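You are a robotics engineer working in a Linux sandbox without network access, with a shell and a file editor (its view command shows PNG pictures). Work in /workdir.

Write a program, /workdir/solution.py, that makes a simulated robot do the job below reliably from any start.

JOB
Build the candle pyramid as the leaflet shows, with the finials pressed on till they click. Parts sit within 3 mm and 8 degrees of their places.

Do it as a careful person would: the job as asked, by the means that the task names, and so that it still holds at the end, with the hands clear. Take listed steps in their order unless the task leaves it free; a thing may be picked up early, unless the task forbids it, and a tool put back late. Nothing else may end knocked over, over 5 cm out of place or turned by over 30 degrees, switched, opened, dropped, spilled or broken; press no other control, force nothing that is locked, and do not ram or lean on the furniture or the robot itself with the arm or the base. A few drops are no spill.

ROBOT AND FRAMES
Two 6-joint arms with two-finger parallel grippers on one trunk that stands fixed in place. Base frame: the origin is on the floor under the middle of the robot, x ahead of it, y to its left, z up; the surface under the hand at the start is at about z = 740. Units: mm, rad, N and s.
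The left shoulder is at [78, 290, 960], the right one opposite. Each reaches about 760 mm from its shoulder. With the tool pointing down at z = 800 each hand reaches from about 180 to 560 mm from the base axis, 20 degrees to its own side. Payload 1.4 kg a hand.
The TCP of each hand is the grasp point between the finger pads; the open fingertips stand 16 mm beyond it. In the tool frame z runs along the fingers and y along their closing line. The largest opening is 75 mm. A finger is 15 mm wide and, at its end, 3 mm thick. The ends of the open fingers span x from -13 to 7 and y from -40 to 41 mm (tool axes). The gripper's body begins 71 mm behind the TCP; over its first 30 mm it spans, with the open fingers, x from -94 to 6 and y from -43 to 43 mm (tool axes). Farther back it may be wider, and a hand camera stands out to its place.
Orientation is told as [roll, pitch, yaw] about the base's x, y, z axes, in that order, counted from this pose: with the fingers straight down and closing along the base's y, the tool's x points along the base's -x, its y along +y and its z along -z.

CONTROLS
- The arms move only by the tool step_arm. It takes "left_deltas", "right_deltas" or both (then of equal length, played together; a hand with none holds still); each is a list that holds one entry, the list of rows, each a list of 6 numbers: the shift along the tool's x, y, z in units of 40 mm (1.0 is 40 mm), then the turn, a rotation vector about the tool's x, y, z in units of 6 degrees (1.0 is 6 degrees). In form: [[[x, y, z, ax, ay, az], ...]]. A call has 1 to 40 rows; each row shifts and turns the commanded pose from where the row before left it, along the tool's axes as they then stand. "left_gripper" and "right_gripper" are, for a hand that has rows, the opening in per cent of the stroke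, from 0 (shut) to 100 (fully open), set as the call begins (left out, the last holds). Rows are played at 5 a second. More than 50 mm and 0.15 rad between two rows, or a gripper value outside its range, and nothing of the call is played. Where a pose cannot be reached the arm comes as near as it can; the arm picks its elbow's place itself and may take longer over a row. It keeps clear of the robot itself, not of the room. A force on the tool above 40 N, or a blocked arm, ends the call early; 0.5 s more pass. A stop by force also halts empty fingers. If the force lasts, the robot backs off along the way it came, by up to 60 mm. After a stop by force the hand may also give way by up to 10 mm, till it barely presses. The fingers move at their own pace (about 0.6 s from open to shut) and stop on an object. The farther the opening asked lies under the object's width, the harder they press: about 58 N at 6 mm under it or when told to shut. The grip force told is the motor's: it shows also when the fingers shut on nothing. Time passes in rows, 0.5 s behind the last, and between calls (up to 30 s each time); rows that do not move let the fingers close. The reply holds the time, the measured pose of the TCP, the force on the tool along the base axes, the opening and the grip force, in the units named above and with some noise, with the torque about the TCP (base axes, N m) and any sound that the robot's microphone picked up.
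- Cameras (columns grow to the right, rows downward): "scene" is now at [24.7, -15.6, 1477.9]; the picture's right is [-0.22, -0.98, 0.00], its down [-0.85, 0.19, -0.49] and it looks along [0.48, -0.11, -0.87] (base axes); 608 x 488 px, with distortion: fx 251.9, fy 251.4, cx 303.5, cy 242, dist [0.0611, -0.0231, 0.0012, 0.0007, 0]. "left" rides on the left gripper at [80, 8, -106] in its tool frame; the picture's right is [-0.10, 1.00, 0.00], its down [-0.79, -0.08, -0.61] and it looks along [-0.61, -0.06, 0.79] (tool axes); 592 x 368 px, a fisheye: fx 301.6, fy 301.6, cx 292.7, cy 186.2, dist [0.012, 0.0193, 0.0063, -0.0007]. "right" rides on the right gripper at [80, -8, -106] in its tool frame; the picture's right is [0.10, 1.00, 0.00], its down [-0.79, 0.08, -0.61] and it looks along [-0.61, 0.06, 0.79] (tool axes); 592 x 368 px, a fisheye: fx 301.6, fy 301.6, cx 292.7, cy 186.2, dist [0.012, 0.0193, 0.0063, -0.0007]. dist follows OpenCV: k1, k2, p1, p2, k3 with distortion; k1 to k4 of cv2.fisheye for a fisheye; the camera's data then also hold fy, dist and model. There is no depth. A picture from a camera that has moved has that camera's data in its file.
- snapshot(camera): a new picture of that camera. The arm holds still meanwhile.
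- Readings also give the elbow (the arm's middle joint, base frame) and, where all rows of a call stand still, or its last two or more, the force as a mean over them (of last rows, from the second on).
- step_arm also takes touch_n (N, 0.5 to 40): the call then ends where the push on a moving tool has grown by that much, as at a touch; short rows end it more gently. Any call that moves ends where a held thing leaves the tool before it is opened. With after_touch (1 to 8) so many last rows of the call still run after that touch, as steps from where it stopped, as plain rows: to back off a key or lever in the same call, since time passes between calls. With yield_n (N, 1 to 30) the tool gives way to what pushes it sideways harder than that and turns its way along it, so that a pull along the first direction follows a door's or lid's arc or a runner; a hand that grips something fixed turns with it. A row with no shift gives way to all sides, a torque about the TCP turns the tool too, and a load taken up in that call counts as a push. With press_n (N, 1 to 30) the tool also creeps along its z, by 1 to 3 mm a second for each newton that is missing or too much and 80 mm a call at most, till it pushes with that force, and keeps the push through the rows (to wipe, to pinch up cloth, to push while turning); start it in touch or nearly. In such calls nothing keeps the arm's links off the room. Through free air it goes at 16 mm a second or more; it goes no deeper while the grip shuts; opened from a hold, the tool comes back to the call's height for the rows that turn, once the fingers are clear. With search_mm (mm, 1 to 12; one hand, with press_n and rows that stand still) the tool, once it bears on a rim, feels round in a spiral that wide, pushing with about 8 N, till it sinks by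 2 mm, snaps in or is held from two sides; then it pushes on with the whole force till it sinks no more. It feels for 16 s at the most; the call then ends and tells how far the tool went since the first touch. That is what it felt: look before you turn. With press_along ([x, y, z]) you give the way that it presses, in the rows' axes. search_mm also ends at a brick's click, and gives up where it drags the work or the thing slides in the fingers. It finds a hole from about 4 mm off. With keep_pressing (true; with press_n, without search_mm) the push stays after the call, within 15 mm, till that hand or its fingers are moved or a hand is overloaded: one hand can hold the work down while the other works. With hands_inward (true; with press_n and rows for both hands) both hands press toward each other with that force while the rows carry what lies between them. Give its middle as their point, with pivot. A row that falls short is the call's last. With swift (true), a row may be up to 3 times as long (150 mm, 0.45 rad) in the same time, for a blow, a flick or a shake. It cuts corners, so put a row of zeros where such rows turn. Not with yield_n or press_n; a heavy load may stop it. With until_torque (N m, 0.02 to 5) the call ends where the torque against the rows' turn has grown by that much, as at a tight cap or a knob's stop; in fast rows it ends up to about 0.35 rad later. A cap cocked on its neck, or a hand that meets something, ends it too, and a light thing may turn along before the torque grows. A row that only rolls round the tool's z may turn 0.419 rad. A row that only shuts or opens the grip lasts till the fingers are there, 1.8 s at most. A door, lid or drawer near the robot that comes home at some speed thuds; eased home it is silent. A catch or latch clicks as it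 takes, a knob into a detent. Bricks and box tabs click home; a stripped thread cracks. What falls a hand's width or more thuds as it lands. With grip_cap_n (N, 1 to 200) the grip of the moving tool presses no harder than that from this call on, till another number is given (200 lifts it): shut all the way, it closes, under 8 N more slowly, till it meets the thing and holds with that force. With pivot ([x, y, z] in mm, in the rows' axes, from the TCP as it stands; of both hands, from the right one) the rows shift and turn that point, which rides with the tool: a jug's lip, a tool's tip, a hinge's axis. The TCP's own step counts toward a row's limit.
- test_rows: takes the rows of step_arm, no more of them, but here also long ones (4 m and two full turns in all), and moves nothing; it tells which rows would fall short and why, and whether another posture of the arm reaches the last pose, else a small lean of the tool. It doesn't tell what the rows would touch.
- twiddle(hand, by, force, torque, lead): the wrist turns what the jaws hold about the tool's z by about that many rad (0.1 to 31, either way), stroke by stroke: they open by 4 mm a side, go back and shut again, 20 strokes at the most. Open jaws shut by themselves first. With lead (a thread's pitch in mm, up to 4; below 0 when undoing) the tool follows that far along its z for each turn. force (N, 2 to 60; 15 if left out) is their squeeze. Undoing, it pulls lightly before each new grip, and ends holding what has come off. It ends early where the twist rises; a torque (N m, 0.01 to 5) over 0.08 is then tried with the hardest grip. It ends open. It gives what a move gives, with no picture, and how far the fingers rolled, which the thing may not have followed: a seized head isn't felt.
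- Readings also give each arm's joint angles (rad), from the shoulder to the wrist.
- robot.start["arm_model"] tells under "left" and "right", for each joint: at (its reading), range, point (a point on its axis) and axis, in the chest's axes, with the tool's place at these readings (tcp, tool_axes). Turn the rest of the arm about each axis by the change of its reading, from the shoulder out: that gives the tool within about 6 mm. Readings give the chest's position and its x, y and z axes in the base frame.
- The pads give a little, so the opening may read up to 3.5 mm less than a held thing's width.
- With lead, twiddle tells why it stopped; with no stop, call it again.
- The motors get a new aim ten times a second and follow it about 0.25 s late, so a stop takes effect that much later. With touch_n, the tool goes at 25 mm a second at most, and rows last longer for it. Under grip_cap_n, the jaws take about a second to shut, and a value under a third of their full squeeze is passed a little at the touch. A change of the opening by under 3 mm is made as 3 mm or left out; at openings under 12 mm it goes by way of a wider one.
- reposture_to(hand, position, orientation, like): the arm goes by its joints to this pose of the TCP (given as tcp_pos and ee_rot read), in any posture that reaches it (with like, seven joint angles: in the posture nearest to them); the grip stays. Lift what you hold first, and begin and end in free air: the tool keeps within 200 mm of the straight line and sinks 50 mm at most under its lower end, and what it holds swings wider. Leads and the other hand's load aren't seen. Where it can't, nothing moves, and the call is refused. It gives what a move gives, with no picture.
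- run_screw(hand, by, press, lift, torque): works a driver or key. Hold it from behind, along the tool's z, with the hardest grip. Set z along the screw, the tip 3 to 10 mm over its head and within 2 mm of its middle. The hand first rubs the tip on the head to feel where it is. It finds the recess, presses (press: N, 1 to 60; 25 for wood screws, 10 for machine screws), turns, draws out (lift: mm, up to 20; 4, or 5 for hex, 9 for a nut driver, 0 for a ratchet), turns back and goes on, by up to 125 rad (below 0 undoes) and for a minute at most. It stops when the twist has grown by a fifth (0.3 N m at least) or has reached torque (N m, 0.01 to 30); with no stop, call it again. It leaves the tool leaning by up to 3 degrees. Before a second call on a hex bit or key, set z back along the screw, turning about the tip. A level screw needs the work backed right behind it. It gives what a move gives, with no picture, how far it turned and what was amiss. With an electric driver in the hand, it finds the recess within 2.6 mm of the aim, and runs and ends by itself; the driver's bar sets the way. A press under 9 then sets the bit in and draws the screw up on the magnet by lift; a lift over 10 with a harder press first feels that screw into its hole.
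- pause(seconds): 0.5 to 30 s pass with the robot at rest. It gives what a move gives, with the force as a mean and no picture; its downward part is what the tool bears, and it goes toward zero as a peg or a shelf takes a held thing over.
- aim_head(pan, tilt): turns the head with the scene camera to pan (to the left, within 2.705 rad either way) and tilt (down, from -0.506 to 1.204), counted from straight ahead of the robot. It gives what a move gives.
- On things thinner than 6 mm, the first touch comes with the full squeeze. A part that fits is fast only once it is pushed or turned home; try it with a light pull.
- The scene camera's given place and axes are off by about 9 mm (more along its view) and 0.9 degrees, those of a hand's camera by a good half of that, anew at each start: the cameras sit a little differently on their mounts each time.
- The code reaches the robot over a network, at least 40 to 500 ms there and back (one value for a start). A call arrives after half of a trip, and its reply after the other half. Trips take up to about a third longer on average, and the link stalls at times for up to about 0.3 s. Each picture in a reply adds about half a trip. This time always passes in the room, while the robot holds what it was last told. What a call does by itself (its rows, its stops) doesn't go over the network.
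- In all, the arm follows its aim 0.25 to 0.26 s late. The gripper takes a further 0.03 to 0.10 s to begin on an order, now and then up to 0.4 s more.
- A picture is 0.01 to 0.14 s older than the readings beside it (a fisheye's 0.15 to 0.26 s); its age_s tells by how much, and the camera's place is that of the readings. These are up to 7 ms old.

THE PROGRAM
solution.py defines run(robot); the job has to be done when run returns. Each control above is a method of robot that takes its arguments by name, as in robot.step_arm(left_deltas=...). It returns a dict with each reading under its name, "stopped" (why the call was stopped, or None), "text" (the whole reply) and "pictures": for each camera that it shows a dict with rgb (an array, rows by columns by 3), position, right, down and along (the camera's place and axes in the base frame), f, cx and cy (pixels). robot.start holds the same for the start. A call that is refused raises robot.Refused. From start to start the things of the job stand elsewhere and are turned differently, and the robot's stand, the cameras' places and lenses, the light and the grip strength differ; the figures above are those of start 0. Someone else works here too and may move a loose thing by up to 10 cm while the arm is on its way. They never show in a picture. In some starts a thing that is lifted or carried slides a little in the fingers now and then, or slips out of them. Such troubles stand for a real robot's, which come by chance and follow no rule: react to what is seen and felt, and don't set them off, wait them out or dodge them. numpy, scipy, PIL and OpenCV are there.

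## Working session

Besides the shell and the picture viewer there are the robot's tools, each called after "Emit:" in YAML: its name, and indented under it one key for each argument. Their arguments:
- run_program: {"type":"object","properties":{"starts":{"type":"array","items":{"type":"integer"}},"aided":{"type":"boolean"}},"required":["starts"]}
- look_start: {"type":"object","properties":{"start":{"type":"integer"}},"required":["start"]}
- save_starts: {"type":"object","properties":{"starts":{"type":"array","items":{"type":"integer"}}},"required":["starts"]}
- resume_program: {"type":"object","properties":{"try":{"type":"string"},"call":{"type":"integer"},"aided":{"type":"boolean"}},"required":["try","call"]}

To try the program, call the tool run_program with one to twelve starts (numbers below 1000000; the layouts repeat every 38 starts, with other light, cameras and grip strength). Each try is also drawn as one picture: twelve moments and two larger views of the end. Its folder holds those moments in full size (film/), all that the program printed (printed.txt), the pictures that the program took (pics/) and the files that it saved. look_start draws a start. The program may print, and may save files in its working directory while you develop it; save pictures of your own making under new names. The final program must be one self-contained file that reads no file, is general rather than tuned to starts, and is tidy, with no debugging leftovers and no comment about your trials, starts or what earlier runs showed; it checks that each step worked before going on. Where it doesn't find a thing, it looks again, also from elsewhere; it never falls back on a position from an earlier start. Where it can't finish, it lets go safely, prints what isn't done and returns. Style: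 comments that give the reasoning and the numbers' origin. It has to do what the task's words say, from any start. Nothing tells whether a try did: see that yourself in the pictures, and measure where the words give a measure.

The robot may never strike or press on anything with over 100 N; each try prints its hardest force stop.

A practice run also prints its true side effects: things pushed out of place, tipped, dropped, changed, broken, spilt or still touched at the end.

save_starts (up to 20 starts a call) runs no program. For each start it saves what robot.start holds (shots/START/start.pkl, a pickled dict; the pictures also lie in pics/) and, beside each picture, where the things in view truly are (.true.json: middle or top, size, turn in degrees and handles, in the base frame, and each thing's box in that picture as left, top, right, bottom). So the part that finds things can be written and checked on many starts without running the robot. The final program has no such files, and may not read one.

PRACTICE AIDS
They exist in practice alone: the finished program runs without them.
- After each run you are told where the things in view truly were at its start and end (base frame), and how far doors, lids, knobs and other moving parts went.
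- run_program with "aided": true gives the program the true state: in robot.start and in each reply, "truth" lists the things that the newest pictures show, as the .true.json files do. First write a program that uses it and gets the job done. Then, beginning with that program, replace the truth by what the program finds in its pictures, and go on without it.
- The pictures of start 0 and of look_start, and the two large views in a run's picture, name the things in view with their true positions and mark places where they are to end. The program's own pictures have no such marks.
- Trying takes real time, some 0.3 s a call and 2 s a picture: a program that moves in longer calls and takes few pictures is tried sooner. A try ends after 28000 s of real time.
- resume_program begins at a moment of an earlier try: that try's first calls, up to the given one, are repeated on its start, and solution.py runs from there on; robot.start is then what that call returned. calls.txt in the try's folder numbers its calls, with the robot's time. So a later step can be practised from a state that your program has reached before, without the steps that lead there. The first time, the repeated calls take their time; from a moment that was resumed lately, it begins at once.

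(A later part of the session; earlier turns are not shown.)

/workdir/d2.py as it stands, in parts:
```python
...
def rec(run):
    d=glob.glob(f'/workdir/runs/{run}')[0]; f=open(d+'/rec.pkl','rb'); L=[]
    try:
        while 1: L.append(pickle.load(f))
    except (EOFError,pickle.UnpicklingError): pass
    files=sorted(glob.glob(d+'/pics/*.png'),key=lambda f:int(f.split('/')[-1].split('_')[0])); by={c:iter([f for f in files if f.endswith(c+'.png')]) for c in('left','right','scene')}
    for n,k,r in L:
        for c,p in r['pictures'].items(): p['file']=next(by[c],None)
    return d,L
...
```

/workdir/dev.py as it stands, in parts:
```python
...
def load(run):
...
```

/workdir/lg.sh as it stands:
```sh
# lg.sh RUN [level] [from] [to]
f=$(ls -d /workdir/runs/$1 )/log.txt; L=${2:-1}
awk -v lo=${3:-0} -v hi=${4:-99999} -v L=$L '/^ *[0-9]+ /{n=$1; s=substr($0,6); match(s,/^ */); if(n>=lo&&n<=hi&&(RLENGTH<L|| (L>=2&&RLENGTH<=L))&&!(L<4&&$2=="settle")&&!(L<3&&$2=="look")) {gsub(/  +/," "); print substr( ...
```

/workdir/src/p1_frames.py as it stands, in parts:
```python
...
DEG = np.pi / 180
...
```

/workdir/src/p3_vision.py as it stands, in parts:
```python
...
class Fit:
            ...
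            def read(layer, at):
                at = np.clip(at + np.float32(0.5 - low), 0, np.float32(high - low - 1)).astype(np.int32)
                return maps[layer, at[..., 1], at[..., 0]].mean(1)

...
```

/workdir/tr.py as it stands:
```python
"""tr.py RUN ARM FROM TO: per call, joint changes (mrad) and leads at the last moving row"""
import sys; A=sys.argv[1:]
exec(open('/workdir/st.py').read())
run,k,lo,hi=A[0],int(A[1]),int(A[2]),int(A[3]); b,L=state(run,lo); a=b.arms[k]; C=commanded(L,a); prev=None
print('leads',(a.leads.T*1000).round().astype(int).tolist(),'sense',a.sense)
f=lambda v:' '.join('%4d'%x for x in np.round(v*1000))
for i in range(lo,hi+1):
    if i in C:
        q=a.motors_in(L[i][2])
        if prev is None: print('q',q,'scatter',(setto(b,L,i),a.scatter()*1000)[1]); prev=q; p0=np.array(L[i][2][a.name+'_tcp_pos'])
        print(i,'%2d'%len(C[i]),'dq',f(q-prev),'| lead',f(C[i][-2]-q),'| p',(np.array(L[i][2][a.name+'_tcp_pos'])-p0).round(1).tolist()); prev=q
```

```bash
cd /workdir && bash lg.sh 036_start9 4 1060 1110; cat lk2.py; cat st.py
```

```text
1062 settle 2 [-0.36 -0.75 0.94] [0.17 0.19 0.1 ]
1064 look 156 fa69 arm [ 0.8 -0.7 0.3]
1065 settle 1 [ 1.16 -0.95 0.93] [-0.07 -0.21 0.05]
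1067 look 157 fa72 arm [0.7 0.2 0.3]
1067 settle 0 [ 0.69 0.43 -1.28] [-0.06 -0.36 0.05]
1067 at grasp [-0.69 -0.43 1.28]
1068 opening 14.60 16 [110.48 0.02 96.97]
1070 look 158 fa67 arm [0. 0. 0.]
1070 deliver SEAT [547.28 18.53 851.24] 3.51 [ 0.43 -0.64 -0.64]
1081 settle 9 [ 1.67 -0.79 -2.82] [0.14 0.54 0.06]
1086 settle 4 [ 0.05 -0.49 -0.26] [0.31 0.1 0.11]
1086 observer [-110.04 -190.6 46.78] 0.81 399 13
1089 look 159 fa57 | wi86 ba31 tu49 cr15 fa8 arm [0. 0. 0.]
1093 settle 4 [-1.58 -0.29 -1.78] [-0.06 -0.34 0.25]
1096 HEARD pop, pop, thud None
1108 settle 13 [-1.69 -0.86 -1.66] [0.18 0.29 0.43]
1110 look 160 fa53 | wi87 ba29 tu53 cr12 fa16 arm [0. 0. 0.]
1110 miss [0.07 1.83] h 7.38 [-0.56 -0.7 0. ]
<run_path>.Trouble: no part for this step can be got at
RuntimeError: stop
import sys,cv2,glob,numpy as np
ims=[]
for x in sys.argv[1:]:
    run,ns=x.split(':')
    for n in ns.split(','):
        im=cv2.imread('/workdir/runs/%s/look%03d.jpg'%(run,int(n))); ims+=[im[:,k:k+600].copy() for k in range(0,im.shape[1],600)]; cv2.putText(ims[-1],run[9:]+':'+n,(5,35),0,1.2,(0,255,255),3)
c=min(len(ims),3 if len(ims) in(3,5,6,9) else 4 if len(ims)>6 else 2); ims+=[0*ims[0]]*(-len(ims)%c); S=np.vstack([np.hstack(ims[k:k+c]) for k in range(0,len(ims),c)])
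f=min(1,1500/S.shape[1],1130/S.shape[0]); cv2.imwrite('/workdir/tmp/a.png',cv2.resize(S,None,fx=f,fy=f,interpolation=cv2.INTER_AREA))
"""state(run, call): the last checkpoint before that call, with arms set to the readings at that call."""
import os; os.environ['OMP_NUM_THREADS']='1'; os.environ['OPENBLAS_NUM_THREADS']='1'
import sys,pickle,glob,json
os.makedirs('/workdir/tmp/w',exist_ok=True); os.chdir('/workdir/tmp/w')
exec(compile(open('/workdir/solution.py').read(),'/workdir/solution.py','exec'))
src=open('/workdir/d2.py').read(); exec(src[src.index('def rec('):src.index('class Replay')]); exec(src[src.index('def overlay('):src.index('KIND=')])
_C={}
def state(run,call):
    if run not in _C: _C[run]=rec(run)
    d,L=_C[run]; n=max(k for k in(int(f.split('state')[-1][:-4]) for f in glob.glob(d+'/state*.pkl')) if k<=call)
    b=Unpick(open(f'{d}/state{n}.pkl','rb')).load(); setto(b,L,call); return b,L
def setto(b,L,call):
    for a in b.arms: a.trim=np.eye(4); a.read(next(r for _,_,r in L[call::-1] if a.name+'_joint angles' in r))
def truth(L,call,word):
    return [(t['centre'],t['tilt']) for t in next(r['truth'] for _,_,r in L[call::-1] if r.get('truth')) if word in t['name']]
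def pics(run,calls,crop=None,w=750):
    d,L=_C.get(run) or rec(run); ims=[]
    for c in calls:
        c=next(i for i in range(c,len(L)) if L[i][0]=='snapshot'); cam=L[c][1]['camera']; im=cv2.imread(L[c][2]['pictures'][cam]['file'])
        im=(np.clip((im/255.)**.75*1.15,0,1)*255).astype(np.uint8); im=im if cam=='scene' else im[::-1,::-1]
        im=cv2.resize(im,(w,w*368//592),interpolation=cv2.INTER_CUBIC); cv2.putText(im,'%d %s'%(c,cam),(5,18),0,.6,(0,255,255),2); ims.append(im)
    ims+=[0*ims[0]]*(len(ims)%2*(len(ims)>1)); cv2.imwrite('/workdir/tmp/a.png',np.vstack([np.hstack(ims[k:k+2]) for k in range(0,len(ims),2)]))
import re
def commanded(L,a):
    """call -> joint aims of its rows, by adding up the rows"""
    P=tool_pose(a.motors_in(L[0][2])); out={}
    for i,(n,k,r) in enumerate(L):
        if a.name+'_deltas' not in k: continue
        m=re.search(r'row (\d+):[^)]*short by ([\d.]+) mm and ([\d.]+) rad',r['text']); out[i]=[]
        for j,row in enumerate(k[a.name+'_deltas'][0]):
            row=np.array(row)*np.repeat([40,6*DEG],3)
            if m and j+1==int(m[1]): P=P@twist(row*(1-float(m[2])/np.linalg.norm(row[:3]))); out[i]+=[tool_angles(P)]*2; break
            P=P@twist(row); out[i].append(tool_angles(P))
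        if r['stopped']: P=tool_pose(a.motors_in(r))
    return out
```

```bash
cd /workdir && bash lg.sh 036_start9 3 1010 1060 | head -40; python lk2.py 036_start9:154,155,159
```

```text
1010 HEARD snap None
1010 push 8 [-4.64 -2.5 -5.45]
1016 look 148 ba64 cr48 pi87 fi94 | ba59 cr52 pi68 fi57 arm [-0.1 0.5 -0.3]
1016 RESULT [-0.16 -0.16 0.12] 0.41
1016 fallen tr62 tr42 tr73 tr42 pi59 pi42 pi42 pi73 ca42 ca42 ca42 ca42 fi83 fi92 fi96
1017 CHECKPOINT finial t=2420 cpu=398 mem=337
1017 FETCH finial for [490.02 8.74 879.68] cost 6.71
1017 pick [301.14 30.97 748.45] tilt 95 right 3.93 [-0.15 0.19 -0.97]
1022 look 149 lo91 wi89 fi82 arm [ 0.4 -0.4 2.6]
1025 look 150 lo87 wi89 fi73 arm [-0.8 -0.7 0.3]
1026 at grasp [-0.18 -0.21 0.67]
1027 opening 16.70 18.00 [ 9.32 -0.11 14.46]
1029 look 151 lo90 wi89 fi76 arm [-0.2 0.1 0.1]
1029 deliver SEAT [490.13 8.75 895.08] 1.54 [ 0.99 0.08 -0.07]
1035 observer [-56.96 212.58 46.78] 0.40 627 196
1038 look 152 ba64 cr41 pi68 fi85 | ba56 cr48 pi66 fi68 arm [-1.8 0.9 -1.7]
1045 look 153 ba63 cr35 pi66 fi82 | ba55 cr51 pi60 fi79 arm [-0.1 -0.4 0.2]
1045 miss [ 0.29 -0.43] h 4.25 [-0. -0.33 -0. ]
1046 dipped [ 0.25 -0.85 -2.25]
1048 look 154 ba62 cr39 pi65 fi77 | ba56 cr49 pi66 fi68 arm [-0. 0.4 -0.2]
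1048 seen [-0.14 -0.37 -2.15]
1049 push 4 [-2.34 -1.4 -0.11]
1050 HEARD snap None
1050 push 8 [-3.66 -0.63 -3.45]
1056 look 155 ba66 cr38 pi80 fi93 | ba59 cr51 pi71 fi70 arm [ 0.2 -0. 0.8]
1056 RESULT [0. 0.01 0.06] 0.61
1056 fallen tr42 tr42 tr42 tr42 pi42 pi42 pi42 pi42 ca42 ca42 ca42 ca42 fi92 fi95 fi96 fi95
1057 CHECKPOINT finial t=2519 cpu=407 mem=337
1057 FETCH fan shaft for [546.4 18.34 770.17] cost 2.13
1057 pick [ 356.12 -136.03 824.58] tilt 0 left 0.99 [ 0.47 -0.6 -0.65]
<run_path>.Trouble: no part for this step can be got at
RuntimeError: stop
```

View /workdir/tmp/a.png

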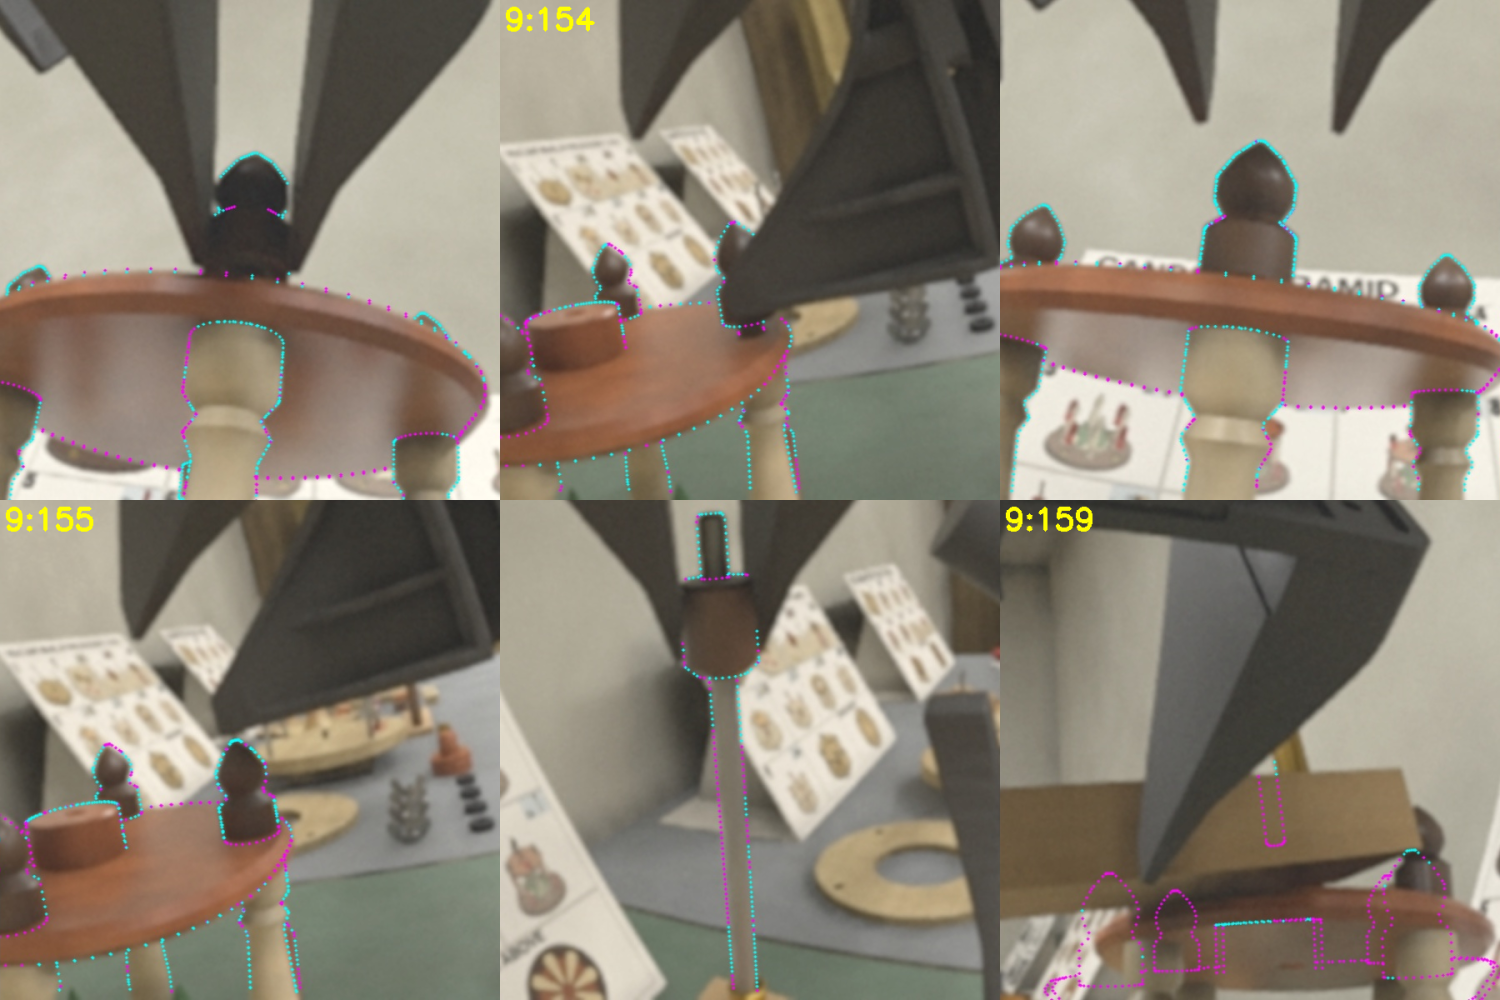

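```bash
cd /workdir && python lk2.py 036_start9:156,157,158 && cat > tmp/q.py <<'E'
exec(open('/workdir/st.py').read())
d,L=rec('036_start9')
for c in range(1058,1092):
    n,k,r=L[c]
    if r.get('truth') and n=='snapshot':
        print(c,[(t['name'][:10],t['centre'],t.get('tilt'),t.get('turn')) for t in r['truth'] if 'shaft' in t['name'] or 'rack' in t['name'] or 'holder' in t['name'] or 'stand' in t['name']])
    elif n=='step_arm' and c<1075: print(c,r['left_tcp_pos'],r['left_ee_rot'],r['left_wrist_force'],r['left_opening'])
print([t['name'] for t in L[0][2]['truth']])
E
python tmp/q.py; grep -n "SLEEVE\|LONG_RACK\|WIDE_RACK\|^SHAFT" -A2 src/p2*
```

```text
1058 [291.0, 494.1, 993.5] [-0.002, -0.192, 0.702] [1.7, 1.1, 0.6] 75.0
1059 [291.0, 494.1, 993.5] [-0.002, -0.192, 0.702] [0.8, 1.4, 0.2] 75.0
1060 [366.9, -145.6, 964.1] [0.173, -0.911, -1.15] [3.2, -3.9, 2.7] 27.6
1061 [363.6, -143.7, 956.9] [0.159, -0.901, -1.147] [2.4, -2.0, 1.8] 27.6
1062 [361.7, -138.9, 949.7] [0.16, -0.878, -1.143] [0.6, -1.0, 0.2] 27.6
1063 [360.7, -137.2, 939.6] [0.159, -0.878, -1.143] [-0.7, -0.6, -0.5] 27.6
1064 [('fan shaft', [358.0, -134.0, 825.0], 0, None)]
1065 [361.4, -138.3, 940.6] [0.161, -0.885, -1.145] [-0.5, -0.8, -1.1] 27.6
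1066 [362.0, -140.3, 895.3] [0.162, -0.885, -1.145] [0.1, -0.7, 0.5] 27.6
1067 [('fan shaft', [358.0, -134.0, 825.0], 0, None)]
1068 [361.9, -140.3, 895.4] [0.162, -0.885, -1.145] [1.4, -2.0, 0.2] 14.6
1069 [356.8, -132.6, 908.8] [0.148, -0.838, -1.133] [1.0, -1.3, -1.8] 14.6
1070 [('fan shaft', [351.0, -125.0, 838.0], 2, None)]
1071 [356.0, -129.5, 1013.0] [0.136, -0.798, -1.124] [-0.9, 2.2, -4.1] 14.6
1072 [547.9, 12.0, 1072.5] [0.1, -0.881, -1.178] [-12.3, 3.4, -8.9] 14.6
1073 [548.7, 14.1, 1073.2] [0.105, -0.882, -1.183] [-5.8, 1.2, -4.8] 14.6
1074 [550.8, 17.3, 1075.2] [0.12, -0.883, -1.192] [-0.2, -2.2, 0.2] 14.6
1088 [('fan shaft', [550.0, 11.0, 1000.0], 8, None)]
1089 [('fan shaft', [550.0, 11.0, 1000.0], 8, None)]
['pyramid base', 'maple turntable', 'cherry crown', 'fan shaft', 'vane wheel', 'maple pillar', 'turned tree', 'red candle', 'maple pillar', 'turned tree', 'red candle', 'maple pillar', 'turned tree', 'red candle', 'maple pillar', 'turned tree']
217:SHAFT = Shape("fan shaft", [Lathe("steel", [(0, 2.3), (0.8, 2.95), (128.4, 2.95)]),
218-                            Lathe("walnut", [(128.4, 5.7), (130.4, 7.9), (147.2, 7.9), (148.6, 6.9)]),
219-                            Lathe("steel", [(148.6, 2.95), (161.2, 2.95), (162, 2.3)])], lying=88)
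220:WIDE_RACK = Shape("wide rack", [box("beech", (-50.5, 50.5), (-95.7, 95.7), (0, 25))], repeats=2)
221:LONG_RACK = Shape("long rack", [box("beech", (-22.6, 22.6), (-118.5, 118.5), (0, 25))], repeats=2)
222-LEAFLET = Shape("leaflet", [Block("paper", [(x + back, y, z) for x, z in ((0, 0), (111, 275)) for y in (-210, 210)
223-                                            for back in (0, 3)])], repeats=1)
--
226:SLEEVE = Shape("sleeve", [Lathe("brass", [(25, 5), (51, 5)])])
227-
228-
```

View /workdir/tmp/a.png

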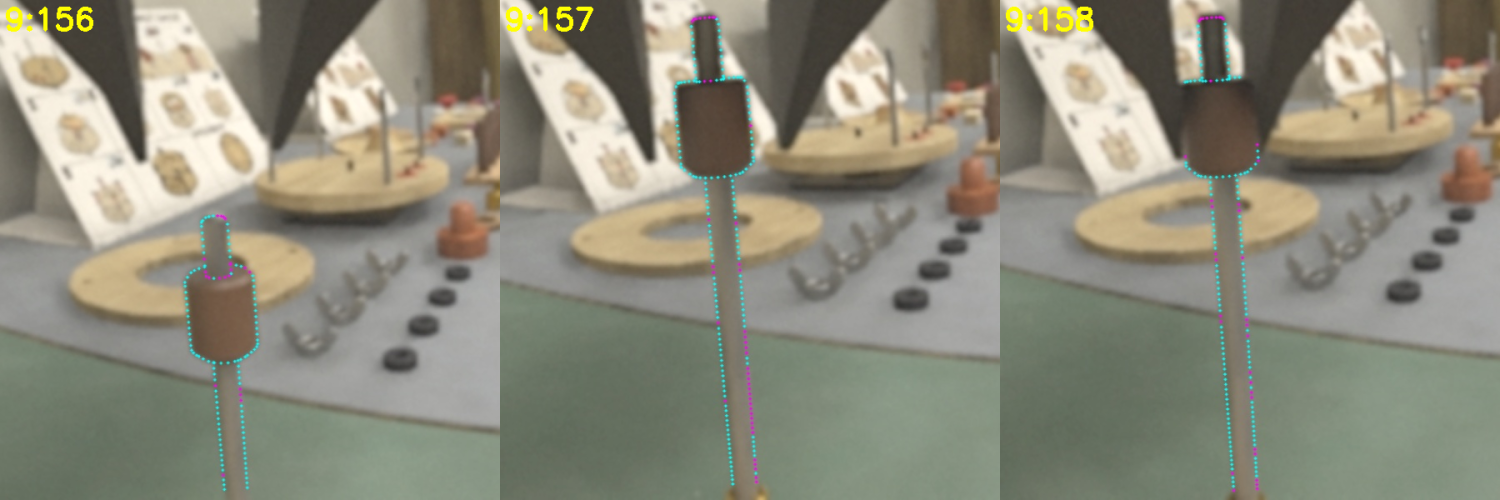

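```bash
cd /workdir && python tr.py 036_start9 0 1065 1072; cat > tmp/q.py <<'E'
exec(open('/workdir/st.py').read())
for d in sorted(glob.glob('/workdir/runs/03[3-6]_*')):
    run=d.split('/')[-1]
    try: lines=open(d+'/log.txt').read().split('\n')
    except: continue
    kind=None; L=None
    for l in lines:
        w=l.split()
        if 'FETCH' in l or 'CLEAR' in l: kind=w[2]
        if len(w)>1 and w[1]=='pick': arm=[x for x in w if x in('left','right')][0]; z=l[l.rindex('['):]
        if len(w)>1 and w[1]=='opening' and kind==sys.argv[1]:
            if L is None:
                L=[]; f=open(d+'/rec.pkl','rb')
                try:
                    while 1: L.append(pickle.load(f))
                except Exception: pass
            c=int(w[0])
            if c+4>=len(L): continue
            P=lambda c: np.array(L[c][2][arm+'_tcp_pos']); R=lambda c: Rotation.from_euler('xyz',L[c][2][arm+'_ee_rot'])
            print(run,c,arm[0],z,(P(c+1)-P(c)).round(1),((R(c+1)*R(c).inv()).as_rotvec()/DEG).round(1),'|',(P(c+3)-P(c+1)).round(1),((R(c+3)*R(c+1).inv()).as_rotvec()/DEG).round(1))
            kind=None
E
python tmp/q.py fan
```

```text
leads [[4, -2, 5, -15, 2, 7], [10, 24, 18, 24, 22, 13]] sense [ 1 -1 -1 -1  1 -1]
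q [-0.99  0.43  1.68  0.14 -0.04  0.1 ] scatter [2.05 2.74 3.84 2.83 1.85 1.74]
1065  5 dq    0    0    0    0    0    0 | lead    3   -2   13  -51   -8    2 | p [0.0, 0.0, 0.0]
1066  9 dq   -2   71   86 -157   -2    0 | lead    4   33   28  -46   -6    3 | p [0.6, -2.0, -45.3]
1068  4 dq    0   -1    0    0    0    0 | lead    4    1   13  -24   -6    3 | p [0.5, -2.0, -45.2]
1069 10 dq    0  -33  -39  120    0   -4 | lead    2  -47  -23   -1   -8    6 | p [-4.6, 5.7, -31.8]
1071 15 dq    3  -56 -366  463    4    0 | lead   -1   10  -10    2  -12    3 | p [-5.4, 8.8, 72.4]
1072 14 dq  552  337 -756  440  502  407 | lead   15   -5   32  -36   -7   33 | p [186.5, 150.3, 131.9]
034_start0 909 r [ 0.71  0.27 -0.64] [-0.1 -0.1 29.7] [-0.1  0.2  0. ] | [ 1.4  0.3 51.1] [ 0.1 -0.2 -0. ]
034_start22 1169 l [ 0.32 -0.55 -0.77] [ 0.9  1.5 28.5] [-0.1  0.3  0.1] | [  2.7   1.5 159.4] [-0.1  0.1  0.2]
035_start39 945 r [ 0.74  0.18 -0.65] [-1.5 -0.1 28.9] [-0.1  0.3  0. ] | [ 0.1  0.5 89.8] [-0.1  0.2  0.2]
035_start5 1243 l [ 0.24 -0.44 -0.87] [ 0.4  0.8 29.2] [ 0.1 -0.   0.1] | [  0.5   1.6 158.2] [-0.2 -0.1 -0.3]
035_start51 1111 l [ 0.44 -0.61 -0.66] [-1.4  2.2 28.2] [ 0.2  0.3 -0. ] | [ 1.1  0.6 79.4] [ 0.2  0.2 -0.1]
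035_start54 1065 r [ 0.39  0.51 -0.77] [ 0.1 -0.1 30.6] [0.  0.3 0. ] | [ 1.2  0.  51.6] [-0.  -0.2 -0.1]
035_start56 1055 l [ 0.23 -0.73 -0.65] [ 0.   1.4 26.8] [ 0.3  0.1 -0. ] | [ -0.6   3.1 167.5] [ 0.2  0.1 -0.2]
035_start66 1040 r [ 0.3   0.57 -0.76] [-1.  -0.5 30. ] [-0.   0.1  0.1] | [-0.7  0.3 61. ] [ 0.1 -0.2  0.1]
035_start7 1217 r [ 0.85  0.14 -0.5 ] [-1.1 -0.5 28.8] [-0.   0.2  0.1] | [-0.8 -0.5 50.6] [-0.   0.1 -0.1]
036_start12 1194 l [ 0.54 -0.67 -0.5 ] [-1.   1.7 26.2] [ 0.2  0.2 -0.1] | [  2.1  -1.  107.1] [0.1 0.1 0. ]
036_start14 1000 l [ 0.31 -0.56 -0.77] [-0.6  1.7 27.7] [ 0.3  0.3 -0. ] | [  1.    0.4 155.3] [0.3 0.1 0. ]
036_start15 1096 l [ 0.49 -0.59 -0.64] [ 0.8  0.  28. ] [0.4 0.2 0.1] | [  3.4  -1.1 161.8] [-0.2 -0.1  0. ]
036_start2 1174 r [ 0.76  0.13 -0.64] [-2.2 -0.3 27.9] [-0.1  0.7 -0. ] | [  6.1   1.6 155.1] [-0.2  1.2  0.2]
036_start20 1025 l [-0.01 -0.76 -0.65] [ 0.1 -0.5 29.8] [0.2 0.1 0.1] | [  0.5   1.9 111.9] [-0.3 -0.1 -0. ]
036_start4 1104 l [ 0.33 -0.55 -0.77] [-1.3  2.  27.8] [0.1 0.1 0. ] | [  3.5  -1.6 166.5] [ 0.3  0.2 -0.1]
036_start6 1069 r [ 0.4   0.5  -0.77] [-0.9 -0.4 30. ] [-0.1  0.1  0. ] | [ -0.6  -0.5 120.3] [-0.1  0.3  0.1]
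036_start9 1068 l [ 0.47 -0.6  -0.65] [-5.1  7.7 13.4] [2.2 1.6 0.1] | [ -0.8   3.1 104.2] [1.9 1.4 0. ]
```

```bash
cd /workdir && sed -n 120,282p src/p2*; sed -n 1,40p src/p1*
```

```text
    def skin(self, spacing):
        points = []
        for a, b, c in self.corners[self.faces]:
            n = int(2 * max(np.linalg.norm([b - a, c - a], axis=1)) / spacing) + 1
            points += [a + (b - a) * i / n + (c - a) * j / n for i in range(n + 1) for j in range(n + 1 - i)]
        points = np.array(points)
        return np.r_[self.corners, points[np.unique(points // spacing, axis=0, return_index=True)[1]]]


def box(colour, xs, ys, zs):
    return Block(colour, list(itertools.product(xs, ys, zs)))


class Hole:
    """The mouth of a hole in a level face of the given colour."""

    def __init__(self, colour, centre, radius):
        self.colour, self.centre, self.radius = colour, np.array(centre, float), radius

    def outline(self, eye, spacing):
        if unit(eye - self.centre)[2] > 0.25:
            out = ring_directions(self.radius, spacing)
            yield self.centre + out * self.radius, np.cross(UP, out), -out


class Shape:
    """Solids and holes in a part's own frame: the origin under its foot, z along its axis.

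    It looks the same so many times (repeats) in a turn about z, or at any angle if that is 0.
    If it can lie on its side, lying is how many degrees its axis then is from upright.
    """

    def __init__(self, name, solids, holes=(), repeats=0, lying=0):
        self.name, self.solids, self.holes, self.repeats, self.lying = name, solids, list(holes), repeats, lying * DEG
        self.skins = [solid.skin(np.clip(np.ptp(solid.skin(30.0), axis=0).max() / 20, 2.5, 9)) for solid in solids]
        self.skin = np.vstack(self.skins)
        self.height = self.skin[:, 2].max()
        self.radius = np.hypot(*self.skin[:, :2].T).max()
        self.middle = (self.skin.min(0) + self.skin.max(0)) / 2
        self.reach = np.linalg.norm(self.skin - self.middle, axis=1).max()
        self.is_small = self.reach < 35

    def outline(self, eye, spacing):
        """Rows of point, tangent, outward direction and the number of the colour inside."""
        rows = [np.zeros((0, 10))]
        for piece in self.solids + self.holes:
            for vectors in piece.outline(eye, spacing):
                colour = np.full((len(vectors[0]), 1), COLOUR_NAMES.index(piece.colour))
                rows.append(np.hstack([*np.broadcast_arrays(*vectors), colour]))
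        rows = np.vstack(rows)
        return rows[~self.hides(rows[:, :3], eye, -0.3)]

    def hides(self, points, eye, margin):
        return np.any([solid.hides(points, eye, margin) for solid in self.solids], axis=0)

    def distance(self, points):
        return np.min([solid.distance(points) for solid in self.solids], axis=0)

    def resting(self, tilt=0.0, height=0.0):
        """Its pose at that tilt on a level face, with its middle over the origin."""
        rotation = turn_y(tilt)
        return frame([-(rotation @ self.middle)[0], 0, height - (self.skin @ rotation[2]).min()], rotation)

    def rests(self, height=0.0):
        return [self.resting(0, height)] + [self.resting(self.lying, height)] * (self.lying > 0)


def four(radius, degrees, height=0.0):
    return level((degrees + 90 * np.arange(4)) * DEG) * radius + UP * height


def vane(angle):
    outline = [(17, 5.3), (71.4, 17.2), (84.8, 10.1)]
    corners = np.array([(x, side * y, z) for x, y in outline for side in (-1, 1) for z in (-1, 1)])
    return Block("maple", moved(frame(UP * 14.2, turn_z(angle) @ turn_x(30 * DEG)), corners))


# The parts were measured by fitting these outlines to many close pictures, and with the gripper.
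PILLAR_HOLES, CUPS, TREE_HOLES = four(58, 45, 20), four(80, 0, 20), four(30, 0, 8)
BASE = Shape("base", [Lathe("walnut", [(0, 92.5), (1.5, 95), (5.2, 95), (10.3, 91.7), (12.7, 93.7), (19.2, 93.7), (20, 92)]),
                      Lathe("brass", [(20, 15.9), (23.2, 15.9), (23.2, 2.8), (30, 2.8), (31, 2)])]
             + [Lathe("brass", [(20, 10.25), (30.5, 10.25)], cup) for cup in CUPS],
             [Hole("walnut", hole, 5.2) for hole in PILLAR_HOLES], repeats=4)
TURNTABLE = Shape("turntable", [Lathe("maple", [(0, 42.6), (1, 42.9), (7.8, 42.9), (7.8, 8.9), (25.8, 8.9), (26.8, 8.3)])],
                  [Hole("maple", hole, 3.2) for hole in [*TREE_HOLES, UP * 26.8]], repeats=4)
CROWN = Shape("crown", [Lathe("cherry", [(0, 65.1), (6.2, 70.1), (7, 70.1), (9, 68.6), (9, 15.8), (25, 15.8)])],
              [Hole("cherry", hole, 4.2) for hole in four(58, 45, 9)] + [Hole("cherry", UP * 25, 3.5)], repeats=4)
WHEEL = Shape("vane wheel", [Lathe("cherry", [(0, 16.8), (22.8, 16.8), (26.8, 8.9), (42, 8.9), (46, 6.6)])]
              + [vane(45 * DEG * k) for k in range(8)], repeats=8)
PILLAR = Shape("pillar", [Lathe("maple", [
    (0, 4), (1, 5), (12, 5), (12, 9), (23.1, 9), (27.2, 6.6), (30.1, 8.1), (34.8, 6.4), (46, 8.7), (55.6, 9), (79, 7.2),
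    (98.2, 5.9), (102.8, 8), (106.5, 5.8), (110.8, 9), (122, 9), (122, 4), (138, 4), (139, 3)])], lying=90)
CANDLE = Shape("candle", [Lathe("red", [(0, 6.3), (1, 6.95), (57.8, 6.95), (62.2, 4.7), (65.7, 1.1)])], lying=90)
TREE = Shape("tree", [Lathe("maple", [(0, 2.4), (0.7, 3), (7.2, 3)]), Lathe("fir", [
    (7.2, 5.5), (12.4, 10.4), (21.3, 10.4), (28.6, 6.7), (29.5, 9), (40, 4.3), (40.4, 6.4), (54.3, 0.8)])], lying=101)
FINIAL = Shape("finial", [Lathe("walnut", [
    (0, 8.8), (10.6, 8.8), (13.5, 5.5), (17.4, 7.7), (21.8, 7.9), (26.7, 5.1), (30.8, 1.2)])], lying=95)
SHAFT = Shape("fan shaft", [Lathe("steel", [(0, 2.3), (0.8, 2.95), (128.4, 2.95)]),
                            Lathe("walnut", [(128.4, 5.7), (130.4, 7.9), (147.2, 7.9), (148.6, 6.9)]),
                            Lathe("steel", [(148.6, 2.95), (161.2, 2.95), (162, 2.3)])], lying=88)
WIDE_RACK = Shape("wide rack", [box("beech", (-50.5, 50.5), (-95.7, 95.7), (0, 25))], repeats=2)
LONG_RACK = Shape("long rack", [box("beech", (-22.6, 22.6), (-118.5, 118.5), (0, 25))], repeats=2)
LEAFLET = Shape("leaflet", [Block("paper", [(x + back, y, z) for x, z in ((0, 0), (111, 275)) for y in (-210, 210)
                                            for back in (0, 3)])], repeats=1)
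CUP = Shape("cup", [Lathe("brass", [(0, 10.25), (10.5, 10.25)])])
BAR = Shape("bar", [box("beech", (-15, 15), (-22.6, 22.6), (0, 25))], repeats=2)
SLEEVE = Shape("sleeve", [Lathe("brass", [(25, 5), (51, 5)])])


def finger(side):
    """A finger with its pad at y = 0: cross-sections from its tip on, and the web behind them."""
    cuts = np.array([[(6.8, 0, 16), (6.8, 2.6, 16), (-4.2, 0, 16), (-4.2, 2.6, 16)],
                     [(6.7, 0.8, -10.6), (6.7, 7.5, -10.6), (-17.5, 0, 1.6), (-17.5, 7, 1.6)],
                     [(7, 1, -52.4), (7, 22.5, -47.1), (-48.5, 2.2, -32.7), (-48.5, 15, -32.7)],
                     [(7, 1, -70), (8.3, 25, -70), (-48, 1, -70), (-48, 25, -70)]]) * [1, side, 1]
    web = np.array([(-93, 3, -49), (-93, 14, -49), (-94, 3, -70), (-94, 25, -70)]) * [1, side, 1]
    return ([Block("hand", np.r_[cuts[k], cuts[k + 1]], [range(4 * (k > 0)), range(4, 8)]) for k in range(3)]
            + [Block("hand", np.r_[cuts[2, 2:], cuts[3, 2:], web], [range(4)])])


FINGERS = [Shape("finger", finger(side)) for side in (-1, 1)]
PALM = Shape("palm", [box("hand", (-97, 9), (-48, 48), (-90, -61))])
# What a hand's own camera does not see: the gripper's end block and motor, the camera and its stalk.
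WRIST = Shape("wrist", [box("hand", (-97, -72), (-30, 30), (-110, -90)), Lathe("hand", [(-200, 31), (-90, 31)], (-44, 0)),
                        box("hand", (74, 100), (-21, 21), (-131, -105)), box("hand", (-15, 74), (-16, 16), (-131, -115))])
# The robot's own plate, and the pedestal on it that an arm stands on.
PLATE_FRONT, PLATE_TOP = 151, 850
PEDESTAL = Shape("pedestal", [Lathe("hand", [(0, 62), (245, 62)])])


class Thing(Node):
    members = ()    # the things that it stands for, if it is an assembly
    foot = None     # where it sits on its parent, once it is part of the pyramid
    clicked = False

    def __init__(self, shape, local, slack, parent=None):
        super().__init__(local, slack, parent)
        self.shape = shape

    def reseat(self):
        """Takes back what looks have shifted a seated part by, since its fit does not let it wander."""
        if self.foot is not None:
            self.local = frame(self.foot, turn_z(bearing(self.local[:3, 0]) * (self.shape in (TURNTABLE, WHEEL))))

    @property
    def middle(self):
        return moved(self.pose, self.shape.middle)

    @property
    def top(self):
        return moved(self.pose, self.shape.skin)[:, 2].max()


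@functools.lru_cache(8)
def joined(carrier, parts):
    """One thing for a carrier and the turned parts that stand in it, so that all their edges count together."""
    own, into = carrier.shape, inverse(carrier.pose)
    solids = [solid.shifted(moved(into, part.place)) for part in parts for solid in part.shape.solids]
    whole = Thing(Shape(own.name, own.solids + solids, own.holes), np.eye(4), FIXED, carrier)
    whole.members = carrier, *parts
    return whole


"""Builds the candle pyramid in the order of its leaflet.

The arms are soft and their readings are off by degrees, while the fits leave about a
millimetre. So the program first calibrates each arm on the pyramid's base, keeps a model
of every part, and lines each part up with its seat by fitting both outlines in the
pictures of the hands. Lengths are in mm and angles in rad, unless a name says degrees.
"""
import contextlib
import functools
import itertools
import re

import cv2
import numpy as np
from scipy import ndimage
from scipy.optimize import least_squares
from scipy.spatial import ConvexHull, cKDTree
from scipy.spatial.transform import Rotation

TABLE = 740.0
UP = np.array([0.0, 0.0, 1.0])
DEG = np.pi / 180


class Trouble(Exception):
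    """A step did not work; the text says what was seen or felt."""


class Changed(Trouble):
    """Something on the bench is no longer where it was."""


# ---------------------------------------------------------------- frames

# Most of these take one pose or a whole array of them.

def frame(position=(0, 0, 0), rotation=np.eye(3)):
    pose = np.zeros(np.broadcast_shapes(np.shape(position)[:-1], rotation.shape[:-2]) + (4, 4))
    pose[..., :3, :3], pose[..., :3, 3], pose[..., 3, 3] = rotation, position, 1
    return pose
```

```bash
cd /workdir && for k in pillar candle crown vane turntable; do echo $k; python tmp/q.py $k | python -c "
import sys,re,numpy as np
R=[(l.split()[0],l.split()[1],[float(x) for x in re.findall(r'\[([^\]]*)\]',l)[1].split()]) for l in sys.stdin]
R.sort(key=lambda r:r[2][2]); print(len(R),R[:4],np.median([r[2][2] for r in R]))"; done
```

```text
pillar
116 [('034_start16', '530', [0.0, 0.0, -0.1]), ('034_start16', '662', [0.0, 0.0, 0.0]), ('034_start16', '624', [36.5, -3.7, 0.1]), ('036_start17', '355', [0.5, 0.7, 19.7])] 29.25
candle
103 [('036_start4', '649', [-1.0, -1.8, 19.2]), ('034_start28', '755', [-0.7, -2.7, 22.4]), ('035_start39', '558', [-1.7, -2.7, 24.7]), ('035_start54', '614', [-1.3, 1.0, 25.2])] 29.2
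crown
25 [('035_start25', '859', [-12.1, -0.5, 13.5]), ('036_start2', '887', [-7.2, -0.5, 16.6]), ('036_start10', '828', [-6.1, -1.1, 19.8]), ('036_start6', '716', [-7.7, -0.9, 20.2])] 24.2
vane
30 [('035_start7', '1272', [-3.9, 1.9, 17.2]), ('036_start2', '1264', [-3.4, 1.1, 17.9]), ('036_start2', '74', [-3.2, 2.0, 21.5]), ('035_start66', '1302', [-2.2, 2.4, 22.4])] 26.85
turntable
34 [('035_start25', '123', [-6.1, -1.7, 22.7]), ('034_start13', '67', [-1.2, 3.9, 24.0]), ('036_start4', '93', [-3.2, -1.5, 24.4]), ('036_start2', '164', [-4.7, 0.8, 25.3])] 27.9
```

```bash
cd /workdir && cat > tmp/q.py <<'E'
import glob,re,numpy as np
R=[]
for f in sorted(glob.glob('/workdir/runs/03[4-6]_*/log.txt')):
    for l in open(f):
        if ' look ' in l and '|' in l:
            v=[[(k,int(q)) for k,q in re.findall(r'([a-z]{2})(\d+)',s)] for s in l.split(' arm')[0].split('|')]
            b=[q for s in v for k,q in s if k=='ba']
            if b: R.append((max(b),f.split('/')[-2],' '.join(l.split()[:14])))
R.sort(); print(len(R),np.percentile([r[0] for r in R],[1,5,20,50]))
for r in R[:22]: print(r)
E
python tmp/q.py
```

```text
2719 [52.18 58.   64.   69.  ]
(0, '034_start0', '679 look 112 ba0 pi86 pi86 pi88 pi82 cr58 | pi72 pi83 pi68 pi63')
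(0, '034_start0', '683 look 113 ba0 pi80 pi82 pi79 pi78 cr58 | pi73 pi75 pi70 cr53')
(0, '034_start28', '836 look 133 tu82 va90 ba0 pi84 pi85 cr72 | pi56 pi68 pi60 pi72')
(0, '034_start28', '839 look 134 tu76 va89 ba0 pi87 pi81 cr71 | pi58 pi67 pi60 pi69')
(17, '036_start9', '1171 look 163 fa68 | va49 wi71 ba17 tu61 cr6 fa44 arm [0.5 2.1')
(18, '036_start9', '1154 look 162 fa75 | va52 lo13 ba18 tu61 cr14 fa28 arm [0. 0.')
(24, '035_start25', '1135 look 138 wi70 ba24 cr24 pi44 fi71 | ba20 cr13 pi0 fi72 arm')
(29, '035_start25', '1127 look 137 ba29 cr34 pi52 fi87 | ba29 cr15 pi50 fi77 arm [-1.1')
(29, '035_start25', '1140 look 139 wi52 ba21 cr20 pi41 fi84 | ba29 cr14 pi0 fi79 arm')
(29, '036_start9', '1110 look 160 fa53 | wi87 ba29 tu53 cr12 fa16 arm [0. 0. 0.]')
(29, '036_start9', '1126 look 161 fa54 | va49 wi88 ba29 tu44 cr19 fa17 arm [0. 0.')
(31, '036_start9', '1089 look 159 fa57 | wi86 ba31 tu49 cr15 fa8 arm [0. 0. 0.]')
(33, '035_start25', '1065 look 132 cr25 pi17 fi76 | ba33 cr41 pi37 fi68 arm [-0.2 -0.')
(38, '035_start25', '1248 look 146 ba38 cr24 pi48 fi80 | ba17 cr10 pi34 fi73 arm [-2.7')
(47, '035_start25', '1229 look 144 ba34 cr26 fi83 | ba47 cr8 pi5 fi74 arm [-2. -0.3')
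(47, '035_start25', '1295 look 151 lo62 ba47 pi5 | cr7 fi29 arm [ 2.3 -1.8 -1.3]')
(48, '035_start25', '1235 look 145 ba20 cr24 fi0 | ba48 cr8 pi5 fi0 arm [0. 0.')
(51, '035_start25', '1273 look 148 wi71 ba51 cr10 pi19 fi79 | ba29 cr8 pi17 fi67 arm')
(51, '036_start20', '919 look 147 va89 lo81 ba46 cr71 fi56 | lo64 ba51 cr36 pi48 fi21')
(51, '036_start20', '934 look 150 va89 lo83 ba47 cr75 fi53 | lo62 ba51 cr42 pi48 fi23')
(51, '036_start20', '941 look 152 va88 lo82 ba51 cr74 fi49 | lo59 ba51 cr38 pi48 fi18')
(52, '035_start25', '1278 look 149 ba52 cr12 pi22 fi80 | ba29 cr9 pi15 fi65 arm [-0.4')
```

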